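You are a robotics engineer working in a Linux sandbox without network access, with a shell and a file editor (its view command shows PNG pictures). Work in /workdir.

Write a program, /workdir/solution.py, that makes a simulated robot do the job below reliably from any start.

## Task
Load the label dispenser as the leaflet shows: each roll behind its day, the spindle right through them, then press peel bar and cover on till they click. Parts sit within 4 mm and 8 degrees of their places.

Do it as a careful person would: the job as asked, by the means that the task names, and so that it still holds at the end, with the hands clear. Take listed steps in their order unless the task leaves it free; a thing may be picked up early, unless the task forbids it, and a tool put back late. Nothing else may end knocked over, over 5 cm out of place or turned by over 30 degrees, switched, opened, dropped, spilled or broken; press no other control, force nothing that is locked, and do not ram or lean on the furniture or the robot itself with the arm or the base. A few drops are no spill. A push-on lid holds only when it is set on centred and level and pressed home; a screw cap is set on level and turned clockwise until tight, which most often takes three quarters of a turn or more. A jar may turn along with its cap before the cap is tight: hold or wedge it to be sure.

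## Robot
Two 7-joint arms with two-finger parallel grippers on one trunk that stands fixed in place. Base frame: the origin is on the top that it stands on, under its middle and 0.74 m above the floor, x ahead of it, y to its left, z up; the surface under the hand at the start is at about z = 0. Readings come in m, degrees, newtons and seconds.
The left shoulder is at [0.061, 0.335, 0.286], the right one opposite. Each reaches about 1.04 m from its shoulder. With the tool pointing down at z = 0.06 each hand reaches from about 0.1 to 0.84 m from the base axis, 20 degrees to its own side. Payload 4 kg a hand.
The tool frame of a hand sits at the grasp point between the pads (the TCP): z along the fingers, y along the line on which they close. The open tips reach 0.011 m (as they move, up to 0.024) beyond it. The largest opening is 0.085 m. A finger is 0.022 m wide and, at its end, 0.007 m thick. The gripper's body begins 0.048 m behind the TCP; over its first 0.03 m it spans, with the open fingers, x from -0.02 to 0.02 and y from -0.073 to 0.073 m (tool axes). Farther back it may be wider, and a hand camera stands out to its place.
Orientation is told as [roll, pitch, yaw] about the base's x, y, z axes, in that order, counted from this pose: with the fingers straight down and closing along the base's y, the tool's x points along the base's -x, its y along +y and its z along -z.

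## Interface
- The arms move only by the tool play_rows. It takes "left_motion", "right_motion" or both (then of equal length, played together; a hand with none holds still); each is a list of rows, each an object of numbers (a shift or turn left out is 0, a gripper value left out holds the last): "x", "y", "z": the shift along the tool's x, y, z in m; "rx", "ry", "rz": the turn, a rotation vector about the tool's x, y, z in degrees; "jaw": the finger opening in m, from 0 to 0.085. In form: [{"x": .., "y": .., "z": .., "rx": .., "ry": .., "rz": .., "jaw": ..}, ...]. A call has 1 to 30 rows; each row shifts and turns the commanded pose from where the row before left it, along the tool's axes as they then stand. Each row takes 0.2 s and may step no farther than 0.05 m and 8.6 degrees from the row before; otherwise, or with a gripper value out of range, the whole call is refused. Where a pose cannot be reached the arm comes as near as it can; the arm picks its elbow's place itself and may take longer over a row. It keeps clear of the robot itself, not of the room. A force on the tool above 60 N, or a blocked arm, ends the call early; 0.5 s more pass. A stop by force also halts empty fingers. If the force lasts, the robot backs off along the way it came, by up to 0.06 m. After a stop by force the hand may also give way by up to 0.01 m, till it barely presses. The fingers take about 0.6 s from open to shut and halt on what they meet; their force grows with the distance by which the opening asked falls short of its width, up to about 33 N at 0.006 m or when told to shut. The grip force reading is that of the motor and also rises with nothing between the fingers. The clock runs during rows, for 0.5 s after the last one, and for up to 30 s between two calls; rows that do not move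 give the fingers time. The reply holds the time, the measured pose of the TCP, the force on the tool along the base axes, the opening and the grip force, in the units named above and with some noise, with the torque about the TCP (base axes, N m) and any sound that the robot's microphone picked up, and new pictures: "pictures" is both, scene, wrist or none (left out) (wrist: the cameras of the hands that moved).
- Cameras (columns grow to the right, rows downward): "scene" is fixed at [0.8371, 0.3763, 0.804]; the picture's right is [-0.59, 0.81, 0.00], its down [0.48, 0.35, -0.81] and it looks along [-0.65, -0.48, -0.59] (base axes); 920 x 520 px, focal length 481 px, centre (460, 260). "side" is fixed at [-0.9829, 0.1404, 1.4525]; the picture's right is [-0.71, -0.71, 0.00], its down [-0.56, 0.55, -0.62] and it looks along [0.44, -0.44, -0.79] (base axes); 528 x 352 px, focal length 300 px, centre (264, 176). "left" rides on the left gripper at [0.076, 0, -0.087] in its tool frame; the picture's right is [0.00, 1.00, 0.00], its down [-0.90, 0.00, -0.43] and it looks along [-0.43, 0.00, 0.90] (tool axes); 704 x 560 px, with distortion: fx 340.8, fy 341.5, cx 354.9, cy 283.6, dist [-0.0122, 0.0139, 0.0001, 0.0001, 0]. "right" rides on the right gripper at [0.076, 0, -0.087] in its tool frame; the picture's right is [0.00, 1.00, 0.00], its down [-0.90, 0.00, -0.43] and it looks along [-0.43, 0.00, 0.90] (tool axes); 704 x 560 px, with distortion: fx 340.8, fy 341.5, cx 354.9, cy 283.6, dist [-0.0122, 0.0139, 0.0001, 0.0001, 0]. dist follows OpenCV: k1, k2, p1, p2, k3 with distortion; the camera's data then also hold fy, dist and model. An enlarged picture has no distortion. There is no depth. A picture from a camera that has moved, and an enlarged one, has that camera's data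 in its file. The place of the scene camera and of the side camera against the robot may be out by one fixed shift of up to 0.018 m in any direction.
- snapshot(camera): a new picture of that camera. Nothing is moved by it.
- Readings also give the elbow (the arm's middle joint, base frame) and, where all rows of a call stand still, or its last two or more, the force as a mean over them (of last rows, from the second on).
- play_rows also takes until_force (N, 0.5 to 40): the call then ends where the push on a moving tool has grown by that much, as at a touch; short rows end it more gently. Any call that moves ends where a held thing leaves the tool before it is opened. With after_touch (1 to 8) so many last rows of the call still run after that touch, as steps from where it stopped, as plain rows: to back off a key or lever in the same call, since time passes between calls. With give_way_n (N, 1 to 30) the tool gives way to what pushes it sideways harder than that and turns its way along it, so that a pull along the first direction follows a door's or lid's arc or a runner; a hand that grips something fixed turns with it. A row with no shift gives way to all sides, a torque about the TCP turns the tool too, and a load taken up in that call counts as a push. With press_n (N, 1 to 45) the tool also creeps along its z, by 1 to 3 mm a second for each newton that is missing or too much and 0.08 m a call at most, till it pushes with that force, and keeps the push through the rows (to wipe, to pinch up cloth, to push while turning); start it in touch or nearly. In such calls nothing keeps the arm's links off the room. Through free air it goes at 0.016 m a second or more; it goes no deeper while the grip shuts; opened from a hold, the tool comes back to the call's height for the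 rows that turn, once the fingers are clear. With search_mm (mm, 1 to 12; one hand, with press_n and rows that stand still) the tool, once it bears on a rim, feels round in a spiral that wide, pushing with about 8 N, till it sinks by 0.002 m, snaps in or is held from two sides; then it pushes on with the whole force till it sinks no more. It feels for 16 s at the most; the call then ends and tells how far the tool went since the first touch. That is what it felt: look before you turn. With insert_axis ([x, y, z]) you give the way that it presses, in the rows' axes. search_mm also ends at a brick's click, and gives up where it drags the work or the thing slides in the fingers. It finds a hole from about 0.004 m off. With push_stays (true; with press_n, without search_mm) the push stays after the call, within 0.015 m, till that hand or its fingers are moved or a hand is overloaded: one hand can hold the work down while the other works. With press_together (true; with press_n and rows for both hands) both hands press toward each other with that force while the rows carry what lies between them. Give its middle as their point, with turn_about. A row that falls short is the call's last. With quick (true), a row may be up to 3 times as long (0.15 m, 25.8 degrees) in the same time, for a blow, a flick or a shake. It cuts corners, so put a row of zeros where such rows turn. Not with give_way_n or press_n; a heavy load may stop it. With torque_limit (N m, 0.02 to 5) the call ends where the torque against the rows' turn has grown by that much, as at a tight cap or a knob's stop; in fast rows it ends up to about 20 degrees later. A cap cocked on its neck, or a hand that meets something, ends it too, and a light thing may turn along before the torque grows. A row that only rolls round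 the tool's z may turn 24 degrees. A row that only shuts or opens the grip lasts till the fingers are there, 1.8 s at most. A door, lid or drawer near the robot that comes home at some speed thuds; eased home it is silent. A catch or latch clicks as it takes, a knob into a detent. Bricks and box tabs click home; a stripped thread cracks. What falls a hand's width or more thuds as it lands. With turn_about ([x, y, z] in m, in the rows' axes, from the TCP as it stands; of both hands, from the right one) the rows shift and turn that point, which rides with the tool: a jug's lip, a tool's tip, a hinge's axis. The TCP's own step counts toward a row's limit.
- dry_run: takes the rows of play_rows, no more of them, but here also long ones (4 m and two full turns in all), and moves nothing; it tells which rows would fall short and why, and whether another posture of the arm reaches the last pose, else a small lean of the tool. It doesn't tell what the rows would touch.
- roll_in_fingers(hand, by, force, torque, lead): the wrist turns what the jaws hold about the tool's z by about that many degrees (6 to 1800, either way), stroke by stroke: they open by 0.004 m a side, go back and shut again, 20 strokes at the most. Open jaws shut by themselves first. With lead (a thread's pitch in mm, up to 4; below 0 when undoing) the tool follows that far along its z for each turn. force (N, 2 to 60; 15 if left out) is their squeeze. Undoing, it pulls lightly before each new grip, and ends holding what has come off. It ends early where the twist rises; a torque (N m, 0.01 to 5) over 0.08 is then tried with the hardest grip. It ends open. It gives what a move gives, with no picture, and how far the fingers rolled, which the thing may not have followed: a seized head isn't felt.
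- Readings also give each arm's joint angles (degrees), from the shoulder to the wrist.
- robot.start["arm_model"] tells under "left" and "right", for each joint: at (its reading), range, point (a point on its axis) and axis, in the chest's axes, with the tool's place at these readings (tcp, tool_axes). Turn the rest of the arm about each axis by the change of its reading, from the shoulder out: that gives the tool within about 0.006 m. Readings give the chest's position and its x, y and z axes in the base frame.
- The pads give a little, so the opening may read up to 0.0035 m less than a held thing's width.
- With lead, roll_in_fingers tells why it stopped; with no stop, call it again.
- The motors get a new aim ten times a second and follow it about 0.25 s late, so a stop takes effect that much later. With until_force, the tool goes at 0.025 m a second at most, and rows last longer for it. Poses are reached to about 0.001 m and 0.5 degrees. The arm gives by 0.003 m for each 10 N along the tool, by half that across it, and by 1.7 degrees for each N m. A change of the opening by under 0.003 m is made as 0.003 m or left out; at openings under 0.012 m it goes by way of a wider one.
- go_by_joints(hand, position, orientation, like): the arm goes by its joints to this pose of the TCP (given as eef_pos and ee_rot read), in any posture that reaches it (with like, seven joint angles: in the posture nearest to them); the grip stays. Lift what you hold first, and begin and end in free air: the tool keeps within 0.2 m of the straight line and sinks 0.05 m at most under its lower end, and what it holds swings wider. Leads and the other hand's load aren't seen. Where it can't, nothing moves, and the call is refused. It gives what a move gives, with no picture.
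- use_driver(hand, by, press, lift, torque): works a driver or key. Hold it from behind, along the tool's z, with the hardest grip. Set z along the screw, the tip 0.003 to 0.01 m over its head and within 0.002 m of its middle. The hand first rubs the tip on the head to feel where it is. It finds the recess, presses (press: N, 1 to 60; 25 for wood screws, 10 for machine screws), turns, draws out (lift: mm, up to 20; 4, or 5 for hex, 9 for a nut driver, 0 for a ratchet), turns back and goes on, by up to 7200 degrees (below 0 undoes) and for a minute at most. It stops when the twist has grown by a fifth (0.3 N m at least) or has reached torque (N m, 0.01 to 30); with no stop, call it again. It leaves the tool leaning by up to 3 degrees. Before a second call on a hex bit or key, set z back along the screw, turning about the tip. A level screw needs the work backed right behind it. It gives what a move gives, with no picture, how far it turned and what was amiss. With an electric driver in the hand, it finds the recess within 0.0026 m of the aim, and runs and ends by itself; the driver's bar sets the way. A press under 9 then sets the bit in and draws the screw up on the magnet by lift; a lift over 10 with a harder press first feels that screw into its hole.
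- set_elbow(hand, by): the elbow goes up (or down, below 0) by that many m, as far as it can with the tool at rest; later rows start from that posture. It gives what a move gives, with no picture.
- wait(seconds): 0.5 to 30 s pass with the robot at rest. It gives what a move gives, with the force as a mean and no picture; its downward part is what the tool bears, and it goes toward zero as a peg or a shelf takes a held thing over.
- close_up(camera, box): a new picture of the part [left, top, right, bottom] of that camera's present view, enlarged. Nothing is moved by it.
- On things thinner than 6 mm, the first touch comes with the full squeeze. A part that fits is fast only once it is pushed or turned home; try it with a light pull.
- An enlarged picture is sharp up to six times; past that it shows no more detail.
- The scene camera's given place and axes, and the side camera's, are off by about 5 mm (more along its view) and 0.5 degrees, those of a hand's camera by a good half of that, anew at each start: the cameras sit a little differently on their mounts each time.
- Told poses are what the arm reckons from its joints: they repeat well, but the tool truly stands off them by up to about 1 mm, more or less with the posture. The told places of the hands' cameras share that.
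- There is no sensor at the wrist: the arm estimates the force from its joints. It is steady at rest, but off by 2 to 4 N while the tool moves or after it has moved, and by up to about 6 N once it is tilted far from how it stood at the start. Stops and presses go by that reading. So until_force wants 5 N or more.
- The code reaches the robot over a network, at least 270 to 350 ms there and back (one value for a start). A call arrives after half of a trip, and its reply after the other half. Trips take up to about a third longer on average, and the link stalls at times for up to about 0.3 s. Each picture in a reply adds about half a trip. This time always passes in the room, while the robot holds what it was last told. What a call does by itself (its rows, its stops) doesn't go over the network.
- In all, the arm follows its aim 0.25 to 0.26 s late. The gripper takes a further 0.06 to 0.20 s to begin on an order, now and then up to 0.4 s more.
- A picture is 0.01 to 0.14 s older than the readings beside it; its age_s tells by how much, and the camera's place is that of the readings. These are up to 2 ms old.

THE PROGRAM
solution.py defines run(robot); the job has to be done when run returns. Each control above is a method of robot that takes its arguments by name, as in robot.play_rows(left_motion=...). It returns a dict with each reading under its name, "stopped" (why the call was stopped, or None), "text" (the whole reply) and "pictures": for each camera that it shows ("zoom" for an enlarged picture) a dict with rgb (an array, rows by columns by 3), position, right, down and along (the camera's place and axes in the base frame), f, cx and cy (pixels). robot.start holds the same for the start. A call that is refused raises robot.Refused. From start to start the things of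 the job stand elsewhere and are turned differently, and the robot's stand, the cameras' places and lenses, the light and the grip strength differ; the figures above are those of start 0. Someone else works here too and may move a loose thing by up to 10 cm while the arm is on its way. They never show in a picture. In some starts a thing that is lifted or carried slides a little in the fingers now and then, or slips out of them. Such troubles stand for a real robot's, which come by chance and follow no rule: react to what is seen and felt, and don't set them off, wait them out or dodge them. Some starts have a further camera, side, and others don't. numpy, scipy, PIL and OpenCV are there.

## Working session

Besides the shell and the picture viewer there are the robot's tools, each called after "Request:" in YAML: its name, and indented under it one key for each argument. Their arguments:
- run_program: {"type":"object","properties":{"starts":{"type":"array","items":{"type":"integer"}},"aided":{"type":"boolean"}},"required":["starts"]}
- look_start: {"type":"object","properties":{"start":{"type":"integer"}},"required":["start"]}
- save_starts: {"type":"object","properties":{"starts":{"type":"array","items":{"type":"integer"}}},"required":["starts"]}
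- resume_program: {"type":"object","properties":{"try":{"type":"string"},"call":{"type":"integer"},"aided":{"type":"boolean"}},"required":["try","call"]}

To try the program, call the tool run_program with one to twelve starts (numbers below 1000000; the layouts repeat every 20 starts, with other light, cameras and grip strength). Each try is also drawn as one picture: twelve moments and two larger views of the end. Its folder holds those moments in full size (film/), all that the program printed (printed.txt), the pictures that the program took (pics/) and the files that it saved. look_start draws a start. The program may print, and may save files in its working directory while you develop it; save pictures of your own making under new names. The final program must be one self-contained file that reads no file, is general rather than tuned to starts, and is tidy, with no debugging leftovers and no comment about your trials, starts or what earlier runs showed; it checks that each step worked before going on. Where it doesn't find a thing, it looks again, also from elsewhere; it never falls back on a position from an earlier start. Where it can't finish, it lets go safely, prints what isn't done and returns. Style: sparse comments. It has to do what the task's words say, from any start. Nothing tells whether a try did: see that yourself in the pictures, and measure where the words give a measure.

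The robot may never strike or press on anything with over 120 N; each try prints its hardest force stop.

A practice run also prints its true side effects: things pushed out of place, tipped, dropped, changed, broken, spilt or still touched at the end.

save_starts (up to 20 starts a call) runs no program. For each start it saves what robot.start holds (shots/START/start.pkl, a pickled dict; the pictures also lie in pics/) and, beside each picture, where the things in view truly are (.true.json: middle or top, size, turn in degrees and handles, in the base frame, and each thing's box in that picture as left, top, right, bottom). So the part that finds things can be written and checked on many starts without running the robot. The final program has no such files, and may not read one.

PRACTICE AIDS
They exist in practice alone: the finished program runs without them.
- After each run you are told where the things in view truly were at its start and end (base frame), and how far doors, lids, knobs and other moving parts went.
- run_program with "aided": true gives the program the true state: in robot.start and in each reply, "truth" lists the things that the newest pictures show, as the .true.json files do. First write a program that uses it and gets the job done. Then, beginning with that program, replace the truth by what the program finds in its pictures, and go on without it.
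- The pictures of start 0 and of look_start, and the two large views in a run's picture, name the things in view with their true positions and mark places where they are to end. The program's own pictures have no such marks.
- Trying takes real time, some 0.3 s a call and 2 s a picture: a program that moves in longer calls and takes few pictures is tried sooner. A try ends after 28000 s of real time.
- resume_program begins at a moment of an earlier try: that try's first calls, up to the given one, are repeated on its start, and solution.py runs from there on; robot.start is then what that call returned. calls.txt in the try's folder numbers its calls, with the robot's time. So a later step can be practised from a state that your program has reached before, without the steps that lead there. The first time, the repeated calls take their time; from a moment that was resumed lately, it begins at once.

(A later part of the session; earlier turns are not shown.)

```bash
cd /workdir && cat src/b2_models.py src/c_hand.py
```

```text
# ---------------------------------------------------------------- the things

# The dispenser's frame: on the top of its base plate, x from Monday to Sunday, y away from the day strip.
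DAYS = (("Monday", "blue"), ("Tuesday", "yellow"), ("Wednesday", "red"), ("Thursday", "brown"),
        ("Friday", "green"), ("Saturday", "orange"), ("Sunday", "black"))
PLATE_TOP = BOARD_TOP = 0.008
BAY_PITCH = 0.03
AXIS_Y, AXIS_Z = 0.0263, 0.0273
STRIP_Y = -0.0522
WALL_X = 0.117
ROLL_RADIUS, CORE_RADIUS, ROLL_HALF, LABEL_HALF = 0.026, 0.0143, 0.012, 0.0107
ROD_RADIUS = 0.005


def bay_x(day):
    return (day - 3) * BAY_PITCH


def rectangle_edges(x, y, half_x, half_y):
    sides = []
    for s in (-1, 1):
        sides += [((x + s * half_x, y + t * half_y, 0), Y, s * X) for t in np.linspace(-0.6, 0.6, 4)]
        sides += [((x + t * half_x, y + s * half_y, 0), X, s * Y) for t in np.linspace(-0.7, 0.7, 5)]
    return [np.array(column) for column in zip(*sides)]


def prism(profile, xs):
    return np.array([(x, y, z) for x in xs for y, z in profile])


def circle(radius, count=24):
    angles = np.arange(count) * 2 * np.pi / count
    return radius * np.stack([np.cos(angles), np.sin(angles)], 1)


def box_distance(corners, points):
    return np.maximum(corners.min(0) - points, points - corners.max(0)).max(1).min()


def outline(corners, eye, spacing):
    """Points, tangents and outward directions along the silhouette of a convex body."""
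    middle = corners.mean(0)
    sight = unit(middle - eye)
    across = unit(np.cross(sight, (0.31, 0.52, 0.13)))
    rays = (corners - eye) @ np.stack([across, np.cross(sight, across), sight], 1)
    ring = corners[cv2.convexHull((1000 * rays[:, :2] / np.maximum(rays[:, 2:], 1e-3)).astype(np.float32),
                                  returnPoints=False)[:, 0]]
    points, tangents = [], []
    for a, b in zip(ring, np.roll(ring, -1, 0)):
        length = np.linalg.norm(np.cross(b - a, unit(a - eye)))
        count = int(length / spacing) if length > 0.03 else int(length / (1.5 * MM) + 0.3)
        points += [a + (b - a) * (k + 0.5) / count for k in range(count)]
        tangents += [unit(b - a)] * count
    points, tangents = np.array(points), np.array(tangents)
    outward = unit(np.cross(tangents, points - eye))
    return points, tangents, outward * np.sign(((points - middle) * outward).sum(1))[:, None]


class Dispenser:
    name = "dispenser"
    corners = box_corners((-0.12, 0.12), (-0.064, 0.063), (-PLATE_TOP, 0.04))
    grip = shift(0, 0.0275, 0.0215) @ TOOL_DOWN
    width = 0.06
    blocks = [box_corners((-0.117, 0.117), (-0.063, 0.063), (-PLATE_TOP, 0)),
              box_corners((-0.117, 0.117), (-0.002, 0.056), (0, 0.013)),
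              *(box_corners((s * 0.106, s * WALL_X), (0, 0.053), (0, 0.055)) for s in (-1, 1))]

    def __init__(self):
        self.pose = None
        self.empty = True

    def distance(self, points):
        return min(box_distance(block, points) for block in self.blocks)

    def edges(self, eye):
        groups = [(*rectangle_edges(bay_x(i), STRIP_Y, 0.01375, 0.0087), colour) for i, (_, colour) in enumerate(DAYS)]
        if self.empty:
            groups += [(*rectangle_edges(bay_x(i), AXIS_Y, 0.01105, 0.00755), DAYS[i][1]) for i in range(6)]
        return groups


class Part:
    """A loose part. It lies along its x axis and is gripped across it, the finger tips `depths` past that axis."""
    colour = "red"
    pose = None
    done = False
    leans = lays = (0,)
    pitches = (0, 10, -10)
    flips = (0, 180)
    reversible = True
    margin, alongs = 0.016, (0,)
    sure = 0.8
    rolled = 0
    in_dispenser = False
    bumps = ()  # where the tool stood when it met something on its way to the part

    def distance(self, points):
        return box_distance(self.corners, points)

    def lowest(self, pose):
        return apply(pose, np.r_[self.corners, self.solid])[:, 2].min()

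    def lay(self, rolled):
        """Take the part as lying so many degrees round from the right way up; its frame stays upright."""
        self.rolled = rolled
        self.solid, self.corners = (apply(turn(X, rolled), points) for points in (type(self).solid, type(self).corners))

    def roll_in_grip(self, opening):
        return self.rolled

    def plausible(self, pose, view):
        return True

    def ways_to_hold(self, pose):
        """Pairs of the part's pose, turned about its axis if it is round, and the tool's pose in that frame."""
        return [(pose @ turn(X, lean), turn(Z, flip) @ shift(-along) @ turn(Y, pitch) @ self.grip(depth))
                for lean, flip, along, pitch, depth in product(self.leans, self.flips, self.alongs, self.pitches, self.depths)]

    def grip(self, depth):
        return shift(z=tip_reach(self.width) - depth) @ TOOL_DOWN

    def way_to_take_over(self, pose, tool, degrees):
        """The same for a second hand, so many degrees round from the tool that holds the part."""
        pose = pose @ turn(Z, 180 * (pose[0, 0] > 0)) @ turn(X, degrees)
        along = (inv(pose) @ tool)[0, 3]
        return pose, shift(along - 0.055 * np.sign(along)) @ self.grip(self.depths[0])

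    def postures(self, bearing):
        return [flat(0, 0, self.height, bearing + yaw) for yaw in self.doubt]

    def edges(self, eye):
        return [(*outline(self.solid, eye, 0.005), self.colour)]


class Roll(Part):
    corners = solid = prism(circle(ROLL_RADIUS), (-ROLL_HALF, ROLL_HALF))
    area, height, width, depths = 200e-6, 0.034, 0.052, (0.012, 0.008, 0.004)
    leans = range(-32, 33, 4)
    pitches = (0, 10, -10, 20, -20)
    slack = (6, 6, 6, 0, 4, 8)

    def __init__(self, day):
        self.name, self.colour = f"{DAYS[day][0]} roll", DAYS[day][1]
        self.seat = shift(bay_x(day), AXIS_Y, AXIS_Z)

    def distance(self, points):
        return np.maximum(abs(points[:, 0]) - ROLL_HALF, np.hypot(*points[:, 1:].T) - ROLL_RADIUS).min()

    def plausible(self, pose, view):
        """In dim light only their saturation tells the orange labels from the brown ones."""
        radial = prism(circle(1, 90), (0,))
        front = radial[radial @ unit(apply(inv(pose), view.eye) * (0, 1, 1)) > 0.6]
        band = np.concatenate([ROLL_RADIUS * front + x * X for x in np.linspace(-0.008, 0.008, 9)])
        colour = np.median(view.values(view.image, apply(pose, band)), 0)
        return self.colour != ("brown" if colour.min() < 0.37 * colour.max() else "orange")

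    def ways_to_hold(self, pose):
        if not self.rolled:
            return super().ways_to_hold(pose)
        pose = pose @ turn(Z, 180 * (pose[2, 0] < 0))
        return [(pose @ turn(X, spin), turn(Y, 90) @ self.grip(depth)) for spin, depth in product(range(0, 360, 15), (0.007, 0.002))]

    def way_to_take_over(self, pose, tool, degrees):
        return pose_of(pose[:3, 3], (tool @ turn(Y, 90) @ turn(X, degrees))[:3, :3]), self.grip(self.depths[0])

    def postures(self, bearing):
        return [flat(0, 0, self.height, yaw) for yaw in range(0, 180, 15)] + [shift(z=0.016) @ turn(Y, 90)]

    def edges(self, eye):
        radial = prism(circle(1, 60), (0,))
        around = np.cross(X, radial)
        facing = (unit(eye - ROLL_RADIUS * radial) * radial).sum(1)
        parts = []
        for s in (-1, 1):
            front = facing > (0.6 if self.in_dispenser else 0.35)
            parts.append((ROLL_RADIUS * radial[front] + s * LABEL_HALF * X, around[front], s * X + 0 * around[front]))
            if s * unit(eye - s * ROLL_HALF * X)[0] > 0.2 and not self.in_dispenser:
                parts.append((ROLL_RADIUS * radial + s * ROLL_HALF * X, around, radial))
                parts.append((CORE_RADIUS * radial[::3] + s * ROLL_HALF * X, around[::3], -radial[::3]))
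        distance = np.hypot(*eye[1:])
        if distance > 2 * ROLL_RADIUS:
            for s in (-1, 1):
                angle = np.arctan2(eye[2], eye[1]) + s * np.arccos(ROLL_RADIUS / distance)
                normal = np.tile((0, np.cos(angle), np.sin(angle)), (7, 1))
                parts.append((ROLL_RADIUS * normal + np.linspace(-0.008, 0.008, 7)[:, None] * X, X + 0 * normal, normal))
        return [(*(np.concatenate(column) for column in zip(*parts)), self.colour)]


class PeelBar(Part):
    name, area, height, doubt = "peel bar", 900e-6, 0.023, (-1, 0, 1)
    width, depths, margin, alongs = 0.012, (0.0105, 0.007, 0.005, 0.003, 0.001), 0.01, (0.03,)
    lays, sure = (0, 90), 0.93
    corners = solid = np.r_[box_corners((-0.112, 0.112), (-0.006, 0.006), (-0.0045, 0.0045)),
                            box_corners((-0.112, 0.112), (-0.0032, 0.0032), (-0.007, 0.007))]
    seat = shift(0, -0.0295, 0.015)
    slack = (6, 6, 6, 0, 1, 8)

    def roll_in_grip(self, opening):
        return 0 if opening < 0.0129 else 90 if opening < 0.0144 else 45


class Cover(Part):
    """Its frame is in the middle of the handle."""
    name, area, height, doubt = "cover", 350e-6, 0.0365, (-30, -15, 0, 15, 30)
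    width, depths, margin, alongs = 0.063, (0.025, 0.022, 0.017), 0.014, (0, 0.03)
    lays = (0, 180)
    solid = np.concatenate([box_corners((-x, x), (-y, y), (-0.0065, z)) for x, y, z in
                            ((0.0246, 0.0062, 0.005), (0.0231, 0.0077, 0.005), (0.0231, 0.0062, 0.0065))])
    corners = box_corners((-0.1205, 0.1205), (-0.0315, 0.0315), (-0.0275, -0.0065))
    seat = shift(0, AXIS_Y, 0.0675)
    slack = (6, 6, 6, 0, 1, 8)

    def distance(self, points):
        return min(box_distance(self.corners, points), box_distance(self.solid, points))

    def lay(self, rolled):
        super().lay(rolled)
        self.depths, self.margin, self.alongs = (((0.002, -0.002, -0.008), 0.022, (0.05,)) if rolled
                                                 else (Cover.depths, Cover.margin, Cover.alongs))

    def plausible(self, pose, view):
        return (pose[2, 3] < 0.02) == bool(self.rolled)


class Spindle(Part):
    """Its frame is in the middle of the knob, x toward the tip."""
    name, area, height, doubt = "spindle", 250e-6, 0.021, range(0, 180, 30)
    width, depths, margin, alongs = 0.0197, (0.01, 0.007, 0.003), 0.007, (-0.004,)
    leans = range(-24, 25, 4)
    flips = (180,)
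    reversible = False
    tip = 0.243
    solid = prism(circle(0.01, 16), (-0.011, 0.011))
    corners = box_corners((-0.011, tip), (-0.01, 0.01), (-0.01, 0.01))
    seat = flat(WALL_X + 0.011, AXIS_Y, AXIS_Z, 180)
    slack = (6, 6, 6, 0, 1, 8)

    def lowest(self, pose):
        return min(pose[2, 3] - 0.01, apply(pose, self.tip * X)[2] - ROD_RADIUS)

    def edges(self, eye):
        points, tangents, outward = outline(self.solid, eye, 0.005)
        free = (points[:, 0] < 0) | (abs(points @ unit(np.cross(X, eye))) > ROD_RADIUS + MM) | (eye[0] < 0)
        line = np.arange(0.03, self.tip - 0.012, 0.008)[:, None] * X
        knob, rod = (points[free], tangents[free], outward[free], self.colour), (line, X + 0 * line, Y + 0 * line, "steel")
        return [knob] if self.in_dispenser else [knob, rod]


# ---------------------------------------------------------------- fitting the things to pictures

def match_edges(thing, pose, view, reach):
    """The thing's edge points that were found, their pixels and normals, and how many should show."""
    rows, shown = [], 0
    for points, tangents, outward, colour in thing.edges(apply(inv(pose), view.eye)):
        pixels, normals, found, visible = view.find_edges(
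            apply(pose, points), tangents @ pose[:3, :3].T, outward @ pose[:3, :3].T, colour, reach)
        rows.append((points[found], pixels[found], normals[found]))
        shown += visible.sum()
    return (*(np.concatenate(column) for column in zip(*rows)), shown)


def edge_errors(match, lens, camera, pose):
    points, pixels, normals, _ = match
    return ((project(lens, camera, apply(pose, points)) - pixels) * normals).sum(1)


def soften(errors):
    return np.sign(errors) * np.sqrt(np.log1p(errors ** 2))


def fit(thing, pose, views, slack, reaches=(3, 2, 1)):
    """Refine a pose; slack is its doubt along and about its own axes (mm, degrees).

    Returns the pose and the share of the thing's edges in view that are where it says.
    """
    slack = np.array(slack) * [MM, MM, MM, *[np.pi / 180] * 3]
    start, x = pose, np.zeros(6)
    grain = [max(0.5, view.scale(pose[:3, 3]) * 0.2 * MM) for view in views]
    cameras = [view.camera for view in views]
    for reach in reaches:
        matches = [match_edges(thing, pose, view, reach * MM) for view in views]
        if sum(len(match[0]) for match in matches) < 10:
            return pose, 0.0

        def errors(x, widen):
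            moved = start @ from_step(x * slack)
            return np.concatenate([edge_errors(match, view.lens, camera, moved) / (size * widen)
                                   for match, view, camera, size in zip(matches, views, cameras, grain)])

        x = least_squares(lambda x: np.r_[soften(errors(x, reach)), x], x, method="lm", max_nfev=70, xtol=1e-4, ftol=1e-4).x
        pose = start @ from_step(x * slack)
    return pose, (abs(errors(x, 1)) < 2).sum() / max(sum(match[3] for match in matches), 30)


def best(fits):
    return max(fits, key=lambda found: found[1], default=(None, 0.0))


def fit_in_depth(part, pose, views):
    """Fit a part to two views, from starts that the first view cannot tell apart."""
    def lowered(pose):
        return [shift(*(d * MM * unit(pose[:3, 3] - views[0].eye))) @ pose for d in (-24, -16, -8, 8, 16, 24)]

    def tilted(pose):
        axis = unit(np.cross(X, apply(inv(pose), views[0].eye)))
        return [pose @ turn(axis, degrees) for degrees in (-18, -12, -6, 6, 12, 18)]

    def slid(pose):
        return [pose @ shift(d * MM) for d in (-27, -18, -9, 9, 18, 27)]

    found, least_tilt = (None, 0.0), 1 if part.rolled == 180 else 0.04
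    for vary in (lambda pose: [pose], lowered, tilted, slid, lowered, tilted, slid):
        if found[1] < part.sure:
            fits = [fit(part, levelled(start, least_tilt), views, (6, 6, 8, 0, 5 * (least_tilt < 1), 5), (6, 4, 2, 1.5))
                    for start in vary(pose)]
            found = best([found, *(new for new in fits if part.plausible(new[0], views[0]))])
            pose = found[0] if found[1] > 0.5 else pose
    return found


def calibrate(hand, dispenser, pose, views):
    """Find how the camera sits on the hand from several views of the dispenser; gives the dispenser's pose."""
    matches = []
    for view in views:
        guesses = [guess for guess in (pose, find_dispenser(dispenser, view)[0]) if guess is not None]
        seen, quality = best(fit(dispenser, guess, [view], (10, 10, 5, 0.5, 0.5, 2), (5, 3, 2, 1)) for guess in guesses)
        if quality > 0.45 and gap(seen, pose)[0] < 0.03:
            matches.append((view, match_edges(dispenser, seen, view, 1 * MM)))
    if len(matches) < 3:
        return None
    pose = at_height(pose, PLATE_TOP)
    mount_slack = np.array([0.004] * 3 + [0.004] * 3)
    pose_slack = np.array([0.01, 0.01, 0.0005, 0, 0, 0.03])
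< truncated lines 336-354 >
    guesses = []
    for (i, a), (j, b) in combinations(spots, 2):
        if i < j and abs(np.linalg.norm(b - a) - (j - i) * BAY_PITCH) < 0.007:
            yaw = np.degrees(np.arctan2(*(b - a)[1::-1]))
            for y in (STRIP_Y, AXIS_Y):
                pose = flat(*(a + b) / 2, yaw) @ shift(-bay_x((i + j) / 2), -y)
                score = sum(view.values(view.map(colour), apply(pose, cell + (bay_x(k), STRIP_Y, 0))).mean()
                            for k, (_, colour) in enumerate(DAYS))
                score += sum(view.values(view.map("black"), apply(pose, cell + (bay_x(k), -0.028, 0))).mean()
                             for k in range(7)) / 4
                guesses.append((score, pose))
    fits = [fit(dispenser, pose, [view], (5, 5, 3, 0, 0, 3), (4, 3, 2, 1)) for pose in best_distinct(guesses, 1.2, 4)]
    return best(found for found in fits if view.sees(apply(found[0], cell * (8, 1, 1) + STRIP_Y * Y)).mean() > 0.5)


def best_distinct(guesses, least, count):
    """The poses of the best (score, pose) pairs, without near twins."""
    poses = []
    for score, pose in sorted(guesses, key=lambda guess: -guess[0]):
        if score > least and all(max(np.divide(gap(pose, other), (0.005, 4))) > 1 for other in poses):
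            poses.append(pose)
    return poses[:count]


def silhouette_match(view, thing, posture, pixel, span):
    """Slide the thing's silhouette over the picture near a pixel; gives the score and the pose."""
    pose = pose_of(view.at_level(pixel, posture[2, 3]), posture[:3, :3])
    scale = view.scale(pose[:3, 3])
    shrink = min(1.0, 1 / (scale * MM))
    shape = view.hull(apply(pose, thing.solid))[:, 0]
    low, high = shape.min(0) - int(0.006 * scale), shape.max(0) + int(0.006 * scale)
    if (high - low).max() > 2500:
        return 0.0, pose
    body = np.zeros((shrink * (high - low))[::-1].astype(int) + 1, np.float32)
    cv2.fillConvexPoly(body, np.round(shrink * (shape - low)).astype(np.int32), 1)
    ring = cv2.dilate(body, np.ones((9, 9))) - body
    margin = int(span * scale * shrink) + 1
    grid = np.mgrid[-margin:body.shape[0] + margin, -margin:body.shape[1] + margin].T.swapaxes(0, 1)[..., ::-1]
    crop = sample(view.map(thing.colour), low + grid / shrink)
    scores = cv2.matchTemplate(crop, body / body.sum() - ring / max(ring.sum(), 1), cv2.TM_CCORR)
    _, score, _, corner = cv2.minMaxLoc(scores)
    return score, pose_of(view.at_level(pixel + (np.array(corner) - margin) / shrink, posture[2, 3]), posture[:3, :3])


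def rod_direction(view, pose):
    """Turn a knob's pose toward the rod that sticks out of it."""
    band = box_corners(np.linspace(0.025, 0.2, 36), np.linspace(-0.009, 0.009, 19), (0,))
    scores = []
    for yaw in np.arange(0, 360, 0.75):
        pixels = view.project(apply(flat(*pose[:3, 3], yaw), band)).reshape(36, 19, 2)
        clear = sample(view.clear, pixels).min(1) > 0.99
        changes = np.diff(sample(view.image, pixels)[clear], axis=1)
        scores.append(np.linalg.norm(np.median(changes, 0), axis=1).sum() if clear.sum() > 8 else 0)
    return flat(*pose[:3, 3], 0.75 * np.argmax(scores))


def spot_part(thing, view):
    """Poses at which a picture may show the part, the likeliest first."""
    guesses = []
    for blob in view.blobs(thing.colour, 0.035, thing.area, 0.004):
        middle = view.at_level(blob.mean(0), 0.035)
        spread, axes = np.linalg.eigh(np.cov(blob.T) + 1e-6 * np.eye(2))
        length = np.sqrt(12 * spread[1]) / view.scale(middle)
        size = np.linalg.norm(np.ptp(thing.solid, axis=0))
        if 0.3 * size < length < 2.6 * size and on_worktop(middle):
            ahead = view.at_level(blob.mean(0) + 5 * axes[:, 1], 0.035) - middle
            bearing = np.degrees(np.arctan2(ahead[1], ahead[0]))
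            span = 0.012 + abs(length - size) / 2
            found = [silhouette_match(view, thing, posture, blob.mean(0), span) for posture in thing.postures(bearing)]
            guesses += sorted(found, key=lambda guess: -guess[0])[:4 if isinstance(thing, Roll) else 1]
    fits = []
    for pose in best_distinct(guesses, 0.2, 8):
        if isinstance(thing, Spindle):
            pose = rod_direction(view, pose)
        fits.append(fit(thing, pose, [view], thing.slack, (4, 3, 2, 1.5)))
    return sorted((found for found in fits if not isinstance(thing, Roll) or thing.plausible(found[0], view)),
                  key=lambda found: -found[1])


def on_worktop(point):
    return 0.08 < point[0] < 0.55 and abs(point[1]) < 0.8


# ---------------------------------------------------------------- the arms

WRIST = 0.3095                  # from the wrist's centre to the grasp point
UPPER_ARM, FOREARM = 0.4208, 0.3143


def yaw_and_lean(tool):
    """A tool's orientation as a turn about the vertical followed by a lean."""
    lean = np.cross(-Z, tool[:3, 2])
    lean = unit(lean) * np.arctan2(np.linalg.norm(lean), -tool[2, 2])
    return yaw_of(from_step(np.r_[0, 0, 0, -lean]) @ tool @ TOOL_DOWN), lean


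def safe_height(tool):
    """Above this the hand is clear of the parts and of the leaflet, which leans back at the rear of the worktop."""
    return float(np.clip(1.4 * (tool[0, 3] - 0.35), 0.1, 0.3))


def tool_pose(position, yaw, lean=(0, 0, 0)):
    return from_step(np.r_[position, lean]) @ turn(Z, yaw) @ TOOL_DOWN


class Hand:
    def __init__(self, robot, name):
        self.robot, self.name = robot, name
        self.side = 1 if name == "left" else -1
        self.reply = robot.start
        self.aim = self.pose
        self.home = tool_pose((0.45, self.side * 0.45, 0.28), self.side * 90)
        self.held = self.holds = self.origin = None  # the thing, its pose in the tool's frame, where to put it down
        self.heard = False
        model = robot.start["arm_model"][name]["point"]
        self.shoulder = np.r_[model[0][:2], model[1][2]] + robot.start["chest position"]
        picture = robot.start["pictures"].get(name) or robot.snapshot(camera=name)["pictures"][name]
        self.lens = picture
        self.bracket = inv(self.pose) @ camera_pose(picture)
        self.mount = np.eye(4)
        self.gain = white_balance(picture["rgb"])

    def read(self, key):
        return self.reply[f"{self.name}_{key}"]

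    @property
    def pose(self):
        axes = Rotation.from_euler("xyz", self.read("ee_rot"), degrees=True).as_matrix()
        return pose_of(self.read("eef_pos"), axes) @ TOOL_DOWN

    @property
    def opening(self):
        return self.read("gripper_width")

    @property
    def force(self):
        return np.array(self.read("contact_force"))

    def wrist(self, tool):
        return apply(tool, -WRIST * Z) - self.shoulder

    def bearing(self, tool):
        x, y, _ = self.wrist(tool)
        return np.degrees(np.arctan2(y, x))

    def twist(self, tool):
        """The last joint's angle at this pose, with the elbow up."""
        return wrap(180 + self.side * (self.bearing(tool) - yaw_and_lean(tool)[0]))

    def ease(self, tool):
        """Degrees that the arm has to spare: before the upper arm stands upright or the elbow is folded shut."""
        wrist = self.wrist(tool)
        span = np.linalg.norm(wrist)
        shoulder, elbow = np.degrees(np.arccos(np.clip(
            [(UPPER_ARM ** 2 + span ** 2 - FOREARM ** 2) / (2 * UPPER_ARM * span),
             (span ** 2 - UPPER_ARM ** 2 - FOREARM ** 2) / (2 * UPPER_ARM * FOREARM)], -1, 1)))
        return min(np.degrees(np.arccos(wrist[2] / span)) - shoulder - 9, 142 - elbow)

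    def reaches(self, tool):
        return self.ease(tool) > 0 and np.linalg.norm(self.wrist(tool)) < 0.715 and abs(self.twist(tool)) < 155

    def eased(self, tool, pivot=None, least=0.0):
        """The pose, leant away from the shoulder about a point as far as the arm needs."""
        pivot = tool[:3, 3] if pivot is None else pivot
        axis = unit(np.cross(Z, pivot - self.shoulder))
        for lean in np.arange(0, 40, 0.5):
            pose = shift(*pivot) @ turn(axis, lean) @ shift(*-pivot) @ tool
            if self.ease(pose) >= least:
                break
        return pose

    def play(self, poses, jaw=None, force=None):
        """Run through the poses; False if a straight move, guarded by a force, met something."""
        for first in range(0, len(poses), 30):
            start, rows = self.aim, []
            for pose in poses[first:first + 30]:
                step = to_step(inv(self.aim) @ pose) * [1, 1, 1, *[180 / np.pi] * 3]
                rows.append(dict(zip(("x", "y", "z", "rx", "ry", "rz"), step.tolist())))
                self.aim = pose
            if jaw is not None and first == 0:
                rows[0]["jaw"] = float(jaw)
            try:
                self.reply = self.robot.play_rows(**{f"{self.name}_motion": rows}, **({"until_force": force} if force else {}))
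            except self.robot.Refused:
                self.aim = start
                raise
            stopped = self.reply["stopped"] or ""
            distance, angle = gap(self.aim, self.pose)
            touched = "row's line" in self.reply["text"]
            short = not touched and (stopped or "out of reach" in self.reply["text"] or angle > 5
                                     or distance > (0.025 if force else 0.012))
            self.heard |= "heard" in self.reply["text"]
            if touched:
                way = (self.aim - start)[:3, 3]
                self.aim = between(start, self.aim, way @ (self.pose - start)[:3, 3] / max(way @ way, 1e-8))
            elif short:
                self.aim = self.pose
            if self.held and ("left the tool" in stopped or self.opening < 0.004):
                self.held.pose = at_height(self.aim @ self.holds, self.held.pose[2, 3])
                self.held = None
                raise Failed("it slipped out of the fingers")
            if "left the tool" in stopped:
                return self.line(poses[-1], 0.008, jaw, force)
            if short:
                raise Failed(f"the {self.name} arm did not get there")
            if touched:
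                return False
        return True

    def line(self, goal, step=0.02, jaw=None, force=None):
        return self.play(steps(self.aim, goal, step, 5), jaw, force)

    def settle(self):
        """At rest, the robot's commanded pose is about where the tool is."""
        spin = max(0.0, 1 - 0.7 / max(gap(self.aim, self.pose)[1], 0.1))
        self.aim = pose_of(between(self.aim, self.pose, 0.6)[:3, 3], between(self.aim, self.pose, spin)[:3, :3])

    def feel(self, goal, force=7, step=0.005):
        """Go toward the goal until something is met twice running; gives the distance left."""
        for _ in range(2):
            if self.line(goal, step, force=force) or gap(self.aim, goal)[0] < 0.004:
                break
        return gap(self.aim, goal)[0]

    def rise(self, height, step=0.015):
        if self.aim[2, 3] < height - 0.002:
            goal = at_height(self.aim, height)
            self.line(self.eased(goal) if height > 0.125 else goal, step)

    def route(self, goal, pace):
        """Eased poses to the goal, turning the way the wrist allows."""
        start = self.aim
        (yaw0, lean0), (yaw1, lean1) = yaw_and_lean(start), yaw_and_lean(goal)
        joint = self.read("joint angles")[6]
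        twist = joint + wrap(self.twist(start) - joint)
        sweep = self.bearing(goal) - self.bearing(start) - self.side * (self.twist(goal) - twist)
        sweep += wrap(yaw1 - yaw0 - sweep)
        angle = np.hypot(sweep, np.degrees(np.linalg.norm(lean1 - lean0)))
        count = int(max(gap(start, goal)[0] / 0.028, angle / 6.2) / pace) + 3
        least = min(0.0, self.ease(start), self.ease(goal)) - 0.1
        speed = np.minimum(1, np.minimum(np.arange(count) + 0.5, count - 0.5 - np.arange(count)) / 2.5)
        poses = [self.eased(tool_pose(start[:3, 3] + s * (goal - start)[:3, 3], yaw0 + s * sweep, lean0 + s * (lean1 - lean0)),
                            least=least) for s in np.cumsum(speed) / speed.sum()]
        return [pose for a, b in zip([start] + poses, poses) for pose in steps(a, b, 0.045, 8.4)]

    def travel(self, goal, jaw=None, pace=1.0):
        self.play(self.route(goal, pace), jaw)

    def set_jaw(self, opening):
        self.play([self.aim], jaw=opening)
        return self.opening

    def park(self):
        if gap(self.aim, self.home)[0] > 0.02:
            self.rise(0.14, 0.03)
            self.travel(self.home, jaw=0.085)

    def elbow_up(self, goal):
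        """Go by the joints to a pose in free air, in the posture that the other moves count on."""
        like = [-self.side * self.bearing(goal), 20, 0, 110, 0, 50, self.twist(goal)]
        angles = Rotation.from_matrix((goal @ TOOL_DOWN)[:3, :3]).as_euler("xyz", degrees=True)
        try:
            self.reply = self.robot.go_by_joints(hand=self.name, position=goal[:3, 3].tolist(),
                                                 orientation=angles.tolist(), like=[float(a) for a in like])
            self.aim = self.pose if self.reply["stopped"] else goal
        except self.robot.Refused:
            self.travel(goal)

    def view_pose(self, target, distance, slant, yaw, swing):
        """The tool's pose whose camera looks at the target, slant degrees off the vertical and swung about it."""
        camera = self.bracket @ self.mount
        pitch = np.degrees(np.arctan2(-camera[0, 2], camera[2, 2]))
        tool = swing @ turn(Z, self.side * yaw) @ turn(Y, pitch - slant) @ TOOL_DOWN
        while True:
            pose = self.eased(shift(*(target - apply(tool @ camera, distance * Z))) @ tool, target, 2.0)
            if pose[2, 3] >= safe_height(pose):
                return pose
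            distance += 0.02

    def look(self, points=None):
        """A picture, enlarged to the given points if there are any."""
        self.settle()
        size = np.array(self.lens["rgb"].shape[1::-1])
        if points is not None:
            seen = project(self.lens, self.aim @ self.bracket @ self.mount, points)
            low, high = np.clip(seen.min(0) - 14, 0, size), np.clip(seen.max(0) + 14, 0, size)
            extent = size * max(((high - low) / size).max(), 0.25)
            if extent[0] < 0.85 * size[0]:
                low = np.clip((low + high - extent) / 2, 0, size - extent)
                reply = self.robot.close_up(camera=self.name, box=[int(v) for v in (*low, *(low + extent))])
                return View(self, reply["pictures"]["zoom"])
        return View(self, self.robot.snapshot(camera=self.name)["pictures"][self.name])

    def look_at(self, target, distance, slant, points=None, yaw=90, swing=np.eye(4)):
        pose = self.view_pose(np.asarray(target), distance, slant, yaw, swing)
        self.rise(min(0.12, pose[2, 3]))
        self.travel(pose, jaw=None if self.held else 0.085)
        joints = self.read("joint angles")
        if joints[1] < 2 or abs(joints[2]) > 45:
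            self.elbow_up(pose)
        return self.look(points)
```

```bash
cd /workdir && sed -n 1,330p src/d_job.py
```

```text
# ---------------------------------------------------------------- the job

CARRY = 0.07        # a carried part's lowest point
RUN_UP = 0.255      # the spindle's way from before the Sunday wall to its place
# Stretches of that way, as the distance left and the step: slow into the two walls.
THREADING = ((0.24, 0.004), (0.222, 0.0015), (0.18, 0.005), (0.14, 0.005), (0.1, 0.005), (0.06, 0.005), (0.018, 0.005),
             (-0.003, 0.0015), (-1, 0.0015))
MEETING_POINT = (0.41, 0.0, 0.26)
LOOKOUTS = [(x, y) for x in (0.3, 0.2, 0.42) for y in (0.3, -0.3, 0.0, 0.15, -0.15, 0.45, -0.45, 0.6, -0.6)]


class Job:
    def __init__(self, robot):
        self.robot = robot
        self.hands = self.left, self.right = Hand(robot, "left"), Hand(robot, "right")
        self.dispenser = Dispenser()
        self.rolls = [Roll(day) for day in range(7)]
        self.spindle, self.bar, self.cover = Spindle(), PeelBar(), Cover()
        self.parts = [*self.rolls, self.spindle, self.bar, self.cover]
        self.clutter = np.zeros((0, 2))
        self.calibrated = set()
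        self.troubles = Failed, robot.Refused, ValueError, cv2.error

    def use(self, hand):
        """Take the other hand out of the way."""
        for other in self.hands:
            if other is not hand and not other.held:
                other.park()
        return hand

    def hand_for(self, point, preferred):
        return self.use(preferred if preferred.side * point[1] > -0.17 else self.hands[preferred is self.left])

    # ---- finding

    def survey(self):
        """Look over both sides for the dispenser and for what stands round it."""
        views = [self.use(hand).look_at((0.3, hand.side * 0.22, 0), 0.4, 0) for hand in (self.right, self.left)]
        pose, quality = best(find_dispenser(self.dispenser, view) for view in views)
        if quality > 0.35:
            self.dispenser.pose = at_height(pose, PLATE_TOP)
        rims = [view.at_level(pixel, BOARD_TOP)[:2] for view in views for blob in view.blobs("wood", BOARD_TOP, 30e-4)
                for pixel in cv2.convexHull(blob.astype(np.float32))[:, 0]]
        self.clutter = np.reshape([point for point in rims if on_worktop(point)], (-1, 2))

    def see_dispenser(self, hand):
        """Measure the dispenser's pose as this hand reckons it."""
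        dispenser = self.dispenser
        near = dispenser.pose[:2, 3] if dispenser.pose is not None else (0.3, 0)
        for spot in [None, near, *sorted(LOOKOUTS, key=lambda spot: np.hypot(*np.subtract(spot, near)))[:8]]:
            pose = dispenser.pose
            if spot is not None:
                pose, quality = find_dispenser(dispenser, self.use(hand).look_at((*spot, 0), 0.38, 0))
            if pose is None:
                continue
            pose = at_height(pose, PLATE_TOP)
            target = apply(pose, (0, -0.02, 0))
            view = self.use(hand).look_at(target, 0.27, 5, apply(pose, dispenser.corners * (1, 1, 0)))
            pose, quality = fit(dispenser, pose, [view], (6, 6, 0.7 if hand in self.calibrated else 4, 0, 0, 2), (7, 4, 2, 1))
            if quality > 0.5:
                dispenser.pose = pose
                return view
        raise Failed("the dispenser is not to be seen")

    def calibrate(self, hand):
        self.see_dispenser(hand)
        pose = self.dispenser.pose
        points = apply(pose, box_corners((-0.11, 0.11), (-0.065, 0.04), (0,)))
        views = [hand.look_at(pose[:3, 3], 0.29, slant, points, yaw) for yaw, slant in ((20, 0), (190, 10), (110, 20))]
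        pose = calibrate(hand, self.dispenser, pose, views)
        if pose is None:
            raise Failed("the dispenser does not show well")
        self.dispenser.pose = pose
        self.calibrated.add(hand)

    def inspect(self, part, guess):
        """Measure a part from two sides near where it is thought to be."""
        def around(pose):
            return np.concatenate([apply(pose, part.corners) + d for d in box_corners((-0.02, 0.02), (-0.02, 0.02), (0,))])

        part.lay(0)
        middle = apply(guess, part.corners.mean(0))
        hand = self.hand_for(middle, self.left if part in self.rolls else self.right)
        distance = 0.24 if part in self.rolls else 0.28
        slender = part in (self.spindle, self.bar) and middle[0] < 0.38
        slant, swing = (0, self.swing_out(hand, guess, 28)) if slender else (28, np.eye(4))
        first = hand.look_at(middle, distance, slant, around(guess), swing=swing)
        part.in_dispenser = self.inside(part, guess)
        found = [fit(part, guess, [first], part.slack, (4, 3, 2, 1.5))]
        if found[0][1] < 0.8:
            found += spot_part(part, first)
        pose, quality = best(found)
        if quality < 0.4:
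            return None, 0.0
        second = hand.look_at(apply(pose, part.corners.mean(0)), distance, 0, around(pose))
        part.in_dispenser = self.inside(part, pose)
        found = None, 0.0
        for rolled in part.lays:
            if found[1] < part.sure:
                part.lay(rolled)
                measured, quality = fit_in_depth(part, pose, [first, second])
                found = best([found, ((hand, rolled, measured), quality)])
        return found

    def inside(self, part, pose):
        """Whether this is a roll that lies in the dispenser's trough."""
        trough = box_corners((-WALL_X, WALL_X), (0.012, 0.04), (0.015, 0.045))
        return part in self.rolls and box_distance(trough, (inv(self.dispenser.pose) @ pose)[None, :3, 3]) < 0

    @staticmethod
    def swing_out(hand, pose, degrees):
        """A turn about a part's long axis that takes the hand away from its shoulder."""
        axis = pose[:3, 0]
        return turn(axis, degrees * np.sign(np.cross(axis, Z) @ (pose[:3, 3] - hand.shoulder)))

    def find(self, part):
        """Measure the part's pose; gives the hand that is to take it."""
        found = self.inspect(part, part.pose) if part.pose is not None else (None, 0.0)
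        near = part.pose[:2, 3] if part.pose is not None else (0.3, 0.3 if part in self.rolls else -0.3)
        spots, tried = [near, *sorted(LOOKOUTS, key=lambda spot: np.hypot(*np.subtract(spot, near)))], []
        for count, spot in enumerate(spots):
            if found[1] > (0.7 if count < 6 else 0.55):
                break
            spot = np.r_[spot, 0.02]
            hand = self.hand_for(spot, self.left if part in self.rolls else self.right)
            view = hand.look_at(spot, 0.36, 15, spot + box_corners((-0.15, 0.15), (-0.17, 0.17), (0,)))
            for other in self.parts:
                if other is not part and other.pose is None and (other in self.rolls) == (part in self.rolls):
                    other.pose = next((pose for pose, quality in spot_part(other, view) if quality > 0.5), None)
            for pose in best_distinct([(quality, pose) for pose, quality in spot_part(part, view)], 0.3, 2):
                if found[1] <= 0.7 and sum(gap(pose, other)[0] < 0.03 for other in tried) < 2:
                    tried.append(pose)
                    found = best([found, self.inspect(part, pose)])
        if found[1] < 0.5:
            raise Failed("it is not to be seen")
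        hand, rolled, pose = found[0]
        part.lay(90 if part in self.rolls and abs(pose[2, 0]) > 0.7 else rolled)
        part.pose = levelled(pose)
        part.in_dispenser = self.inside(part, pose)
        return self.use(hand)

    # ---- the dispenser's place

    def working_pose(self):
        """Between the boards, with the Sunday end toward the right hand."""
        def merit(pose):
            room = np.linalg.norm(self.clutter - pose[:2, 3], axis=1).min(initial=0.17)
            return room - 0.1 * gap(pose, self.dispenser.pose)[0]
        return max((flat(0.255, y, PLATE_TOP, -90) for y in np.arange(-0.15, 0.22, 0.005)), key=merit)

    def stand_dispenser(self):
        dispenser = self.dispenser
        self.see_dispenser(self.left)
        start, goal = dispenser.pose, self.working_pose()
        distance, angle = gap(start, goal)
        if distance < 0.015 and angle < 3:
            return
        sweep = wrap(yaw_of(goal) - yaw_of(start))
        count = int(abs(sweep) / 4) + 1
        turning = [shift(z=0.015) @ goal @ turn(Z, sweep * (k / count - 1)) for k in range(count + 1)]

        def strain(option):
            hand, grip = option
            tools = [pose @ grip for pose in [start, *turning]]
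            cramped = -min(0, *(hand.ease(tool) for tool in tools))
            return max(abs(hand.twist(tool)) for tool in tools) + 50 * cramped + 20 * (hand is self.right)

        hand, grip = min(product(self.hands, (dispenser.grip, dispenser.grip @ turn(Z, 180))), key=strain)
        self.use(hand).travel(shift(z=0.07) @ start @ grip, jaw=0.08)
        for height in (0.03, 0.0):
            if hand.feel(shift(z=height) @ start @ grip) > 0.003:
                raise Failed("the fingers met something")
            if fit(dispenser, start, [hand.look()], (2, 2, 1, 0, 0, 1))[1] < 0.3:
                raise Failed("it has been moved")
        hand.held, hand.origin, hand.holds = dispenser, start, inv(grip)
        if abs(hand.set_jaw(0) - dispenser.width) > 0.005:
            raise Failed("the grip missed")
        hand.line(shift(z=0.015) @ hand.aim, 0.004)
        hand.line(turning[0] @ grip, 0.008)
        hand.origin = dispenser.pose = goal
        hand.play([pose @ grip for pose in turning])
        hand.line(goal @ grip, 0.003)
        self.release(hand, 0.08)
        self.see_dispenser(hand)
        if gap(dispenser.pose, goal)[0] > 0.015:
            raise Failed("it did not end where it should")

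    # ---- taking and letting go

    def room(self, part, tool):
        """How far the hand, opened for a part, is from the other things and from what it has met there before."""
        points, tip = apply(tool, hand_points(part.width + part.margin / 2)), tip_reach(part.width)
        met = box_corners((-0.014, 0.014), (-0.07, 0.07), (tip, tip + 0.04))
        return min(*(thing.distance(apply(inv(thing.pose), points)) for thing in [self.dispenser, *self.parts]
                     if thing is not part and thing.pose is not None),
                   *(box_distance(met, apply(inv(bump), points)) for bump in part.bumps), 0.1)

    def choose_grip(self, hand, part):
        pose = part.pose
        if part.reversible and (inv(self.seat(part)) @ pose)[0, 0] < 0:
            pose = pose @ turn(Z, 180)
        cradled = abs(pose[2, 3] - part.height) < 0.005 and abs(pose[2, 0]) < 0.04
        floor = BOARD_TOP + 0.001 + pose[2, 3] - part.height if cradled else part.lowest(pose)
        points = hand_points(part.width)

        def cost(way):
            tool = way[0] @ way[1]
            placed = tool if part.rolled else self.seat(part) @ way[1]
            if not hand.reaches(tool) or apply(tool, points)[:, 2].min() < floor:
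                return np.inf
            leans = [np.degrees(np.linalg.norm(yaw_and_lean(end)[1])) for end in (tool, placed)]
            tight = sum(max(0.001 - self.room(part, end), 0) for end in (tool, tool @ shift(z=-0.03), placed))
            return leans[0] + 2 * leans[1] + 5000 * tight + 1500 * tool[2, 3] + 200 * abs(way[1][0, 3]) + 5 * (placed[1, 0] * hand.side > 0) \
                + 0.02 * (abs(hand.twist(tool)) + abs(hand.twist(placed))) + 200 * (abs(hand.twist(placed)) > 160)

        way = min(part.ways_to_hold(pose), key=cost)
        if cost(way) == np.inf:
            raise Failed("it lies out of reach")
        return way

    def grasp(self, hand, part, pose, grip):
        hover = pose @ grip @ shift(z=-0.075)
        opening = min(part.width + part.margin, 0.085)
        hand.travel(hand.eased(at_height(hover, max(hover[2, 3], safe_height(hover)))), jaw=opening)
        if hand.aim[2, 3] > hover[2, 3] + 0.01:
            hand.feel(hover, step=0.008)
        for height in (0.04, 0.0):
            if hand.feel(pose @ grip @ shift(z=-height), step=0.008) > 0.003:
                part.bumps += (hand.pose,)
                if not height and part.lowest(pose) < 0.004:
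                    self.shove_clear(hand, part)
                raise Failed("the fingers met something")
            view = hand.look(apply(pose, part.corners))
            for other in self.hands:
                if other.held:
                    view.hide(other.pose, other.opening)
            seen, quality = fit(part, pose, [view], (2, 2, 1.5, 0, 0.1, 1), (4, 3, 2, 1))
            if quality < 0.3 or gap(seen, pose)[0] > 0.006:
                raise Failed("it has been moved")
            pose = seen
        holds = inv(hand.pose) @ pose
        holds[1, 3] = 0
        if abs(hand.set_jaw(0) - part.width) > 0.004:
            hand.set_jaw(opening)
            raise Failed("the grip missed")
        hand.held, hand.holds, hand.origin, part.bumps = part, holds, pose, ()

    def shove_clear(self, hand, part):
        """With the open fingers, shove a part that lies on the worktop away from the nearest board."""
        away, across = hand.aim[:2, 3] - self.clutter, unit(hand.aim[:3, 1] * (1, 1, 0))
        away = away[np.linalg.norm(away, axis=1) < 0.2]
        if len(away) and len(part.bumps) < 3:
            shove = shift(*np.copysign(0.016, away.mean(0) @ across[:2]) * across)
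            hand.line(shift(z=0.002) @ hand.aim)
            hand.line(shove @ hand.aim, 0.002, force=8)
            part.pose = shove @ part.pose

    def lift(self, hand, part, height=CARRY):
        lowest = part.lowest(hand.aim @ hand.holds)
        hand.line(shift(z=0.012) @ hand.aim, 0.004)
        hand.line(hand.eased(shift(z=max(height - 0.012 - lowest, 0.01)) @ hand.aim, least=-6), 0.012)

    def pick(self, part):
        """Take a part up, the right way up; gives the hand that holds it."""
        hand = self.find(part)
        self.grasp(hand, part, *self.choose_grip(hand, part))
        self.lift(hand, part)
        for _ in range(4):
            if not part.roll_in_grip(hand.opening):
                return hand
            hand = self.pass_over(hand, part, part.roll_in_grip(hand.opening))
        raise Failed("it cannot be turned the right way up")

    def pass_over(self, giver, part, degrees):
        """Pass a part to the other hand, which takes it from so many degrees round its long axis."""
        taker = self.hands[giver is self.left]
        level = tool_pose(MEETING_POINT, 180)
        giver.rise(0.18)
        giver.travel(pose_of(level[:3, 3], giver.aim[:3, :3]), pace=0.8)
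        giver.travel(level, pace=0.8)
        giver.line(level @ turn(X, -giver.side * degrees / 2))
        self.check_hold(giver, part)
        part.lay(0)
        self.grasp(taker, part, *part.way_to_take_over(giver.pose @ giver.holds, giver.pose, -giver.side * degrees))
        giver.held = None
        giver.set_jaw(part.width + 0.02)
        giver.line(giver.aim @ shift(z=-0.08))
        giver.park()
        taker.holds = min((taker.holds, taker.holds @ turn(Z, 180)),
                          key=lambda holds: abs(taker.twist(self.seat(part) @ inv(holds))))
        taker.origin = at_height(self.dispenser.pose @ shift(y=0.11), -part.lowest(np.eye(4)))
        taker.line(tool_pose(taker.aim[:3, 3], yaw_and_lean(taker.aim)[0]))
        taker.line(shift(-0.06, 0, -0.08) @ taker.aim)
        return taker

    def release(self, hand, opening):
        hand.held = None
        hand.set_jaw(min(opening, 0.085))
        hand.line(shift(z=0.012) @ hand.aim, 0.006)
        hand.line(shift(z=0.063) @ hand.aim, 0.02)

    def let_go_safely(self):
        for hand in sorted(self.hands, key=lambda hand: bool(hand.held)):
            thing = hand.held
            if thing:
                if thing is self.spindle and thing.in_dispenser:
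                    self.withdraw(hand)
                down = self.holding_at(hand, hand.origin)
                if gap(hand.aim, at_height(down, hand.aim[2, 3]))[0] > 0.02:
                    hand.rise(max(down[2, 3] + 0.065, 0.115))
                    hand.travel(at_height(down, hand.aim[2, 3]), pace=0.7)
                hand.feel(shift(z=-0.002) @ down)
                thing.pose = hand.origin
                self.release(hand, thing.width + 0.01)
            elif hand.aim[2, 2] > -0.8:
                hand.line(hand.aim @ shift(z=-0.06), 0.01)
                hand.park()
            hand.rise(0.14)

    # ---- setting parts in

    def seat(self, part):
        return self.dispenser.pose @ part.seat

    def sits(self, part, views):
        seat = self.seat(part)
        part.in_dispenser = True
        pose, quality = fit(part, seat, views, (3, 3, 1, 0, 1, 2), (4, 3, 2, 1))
```

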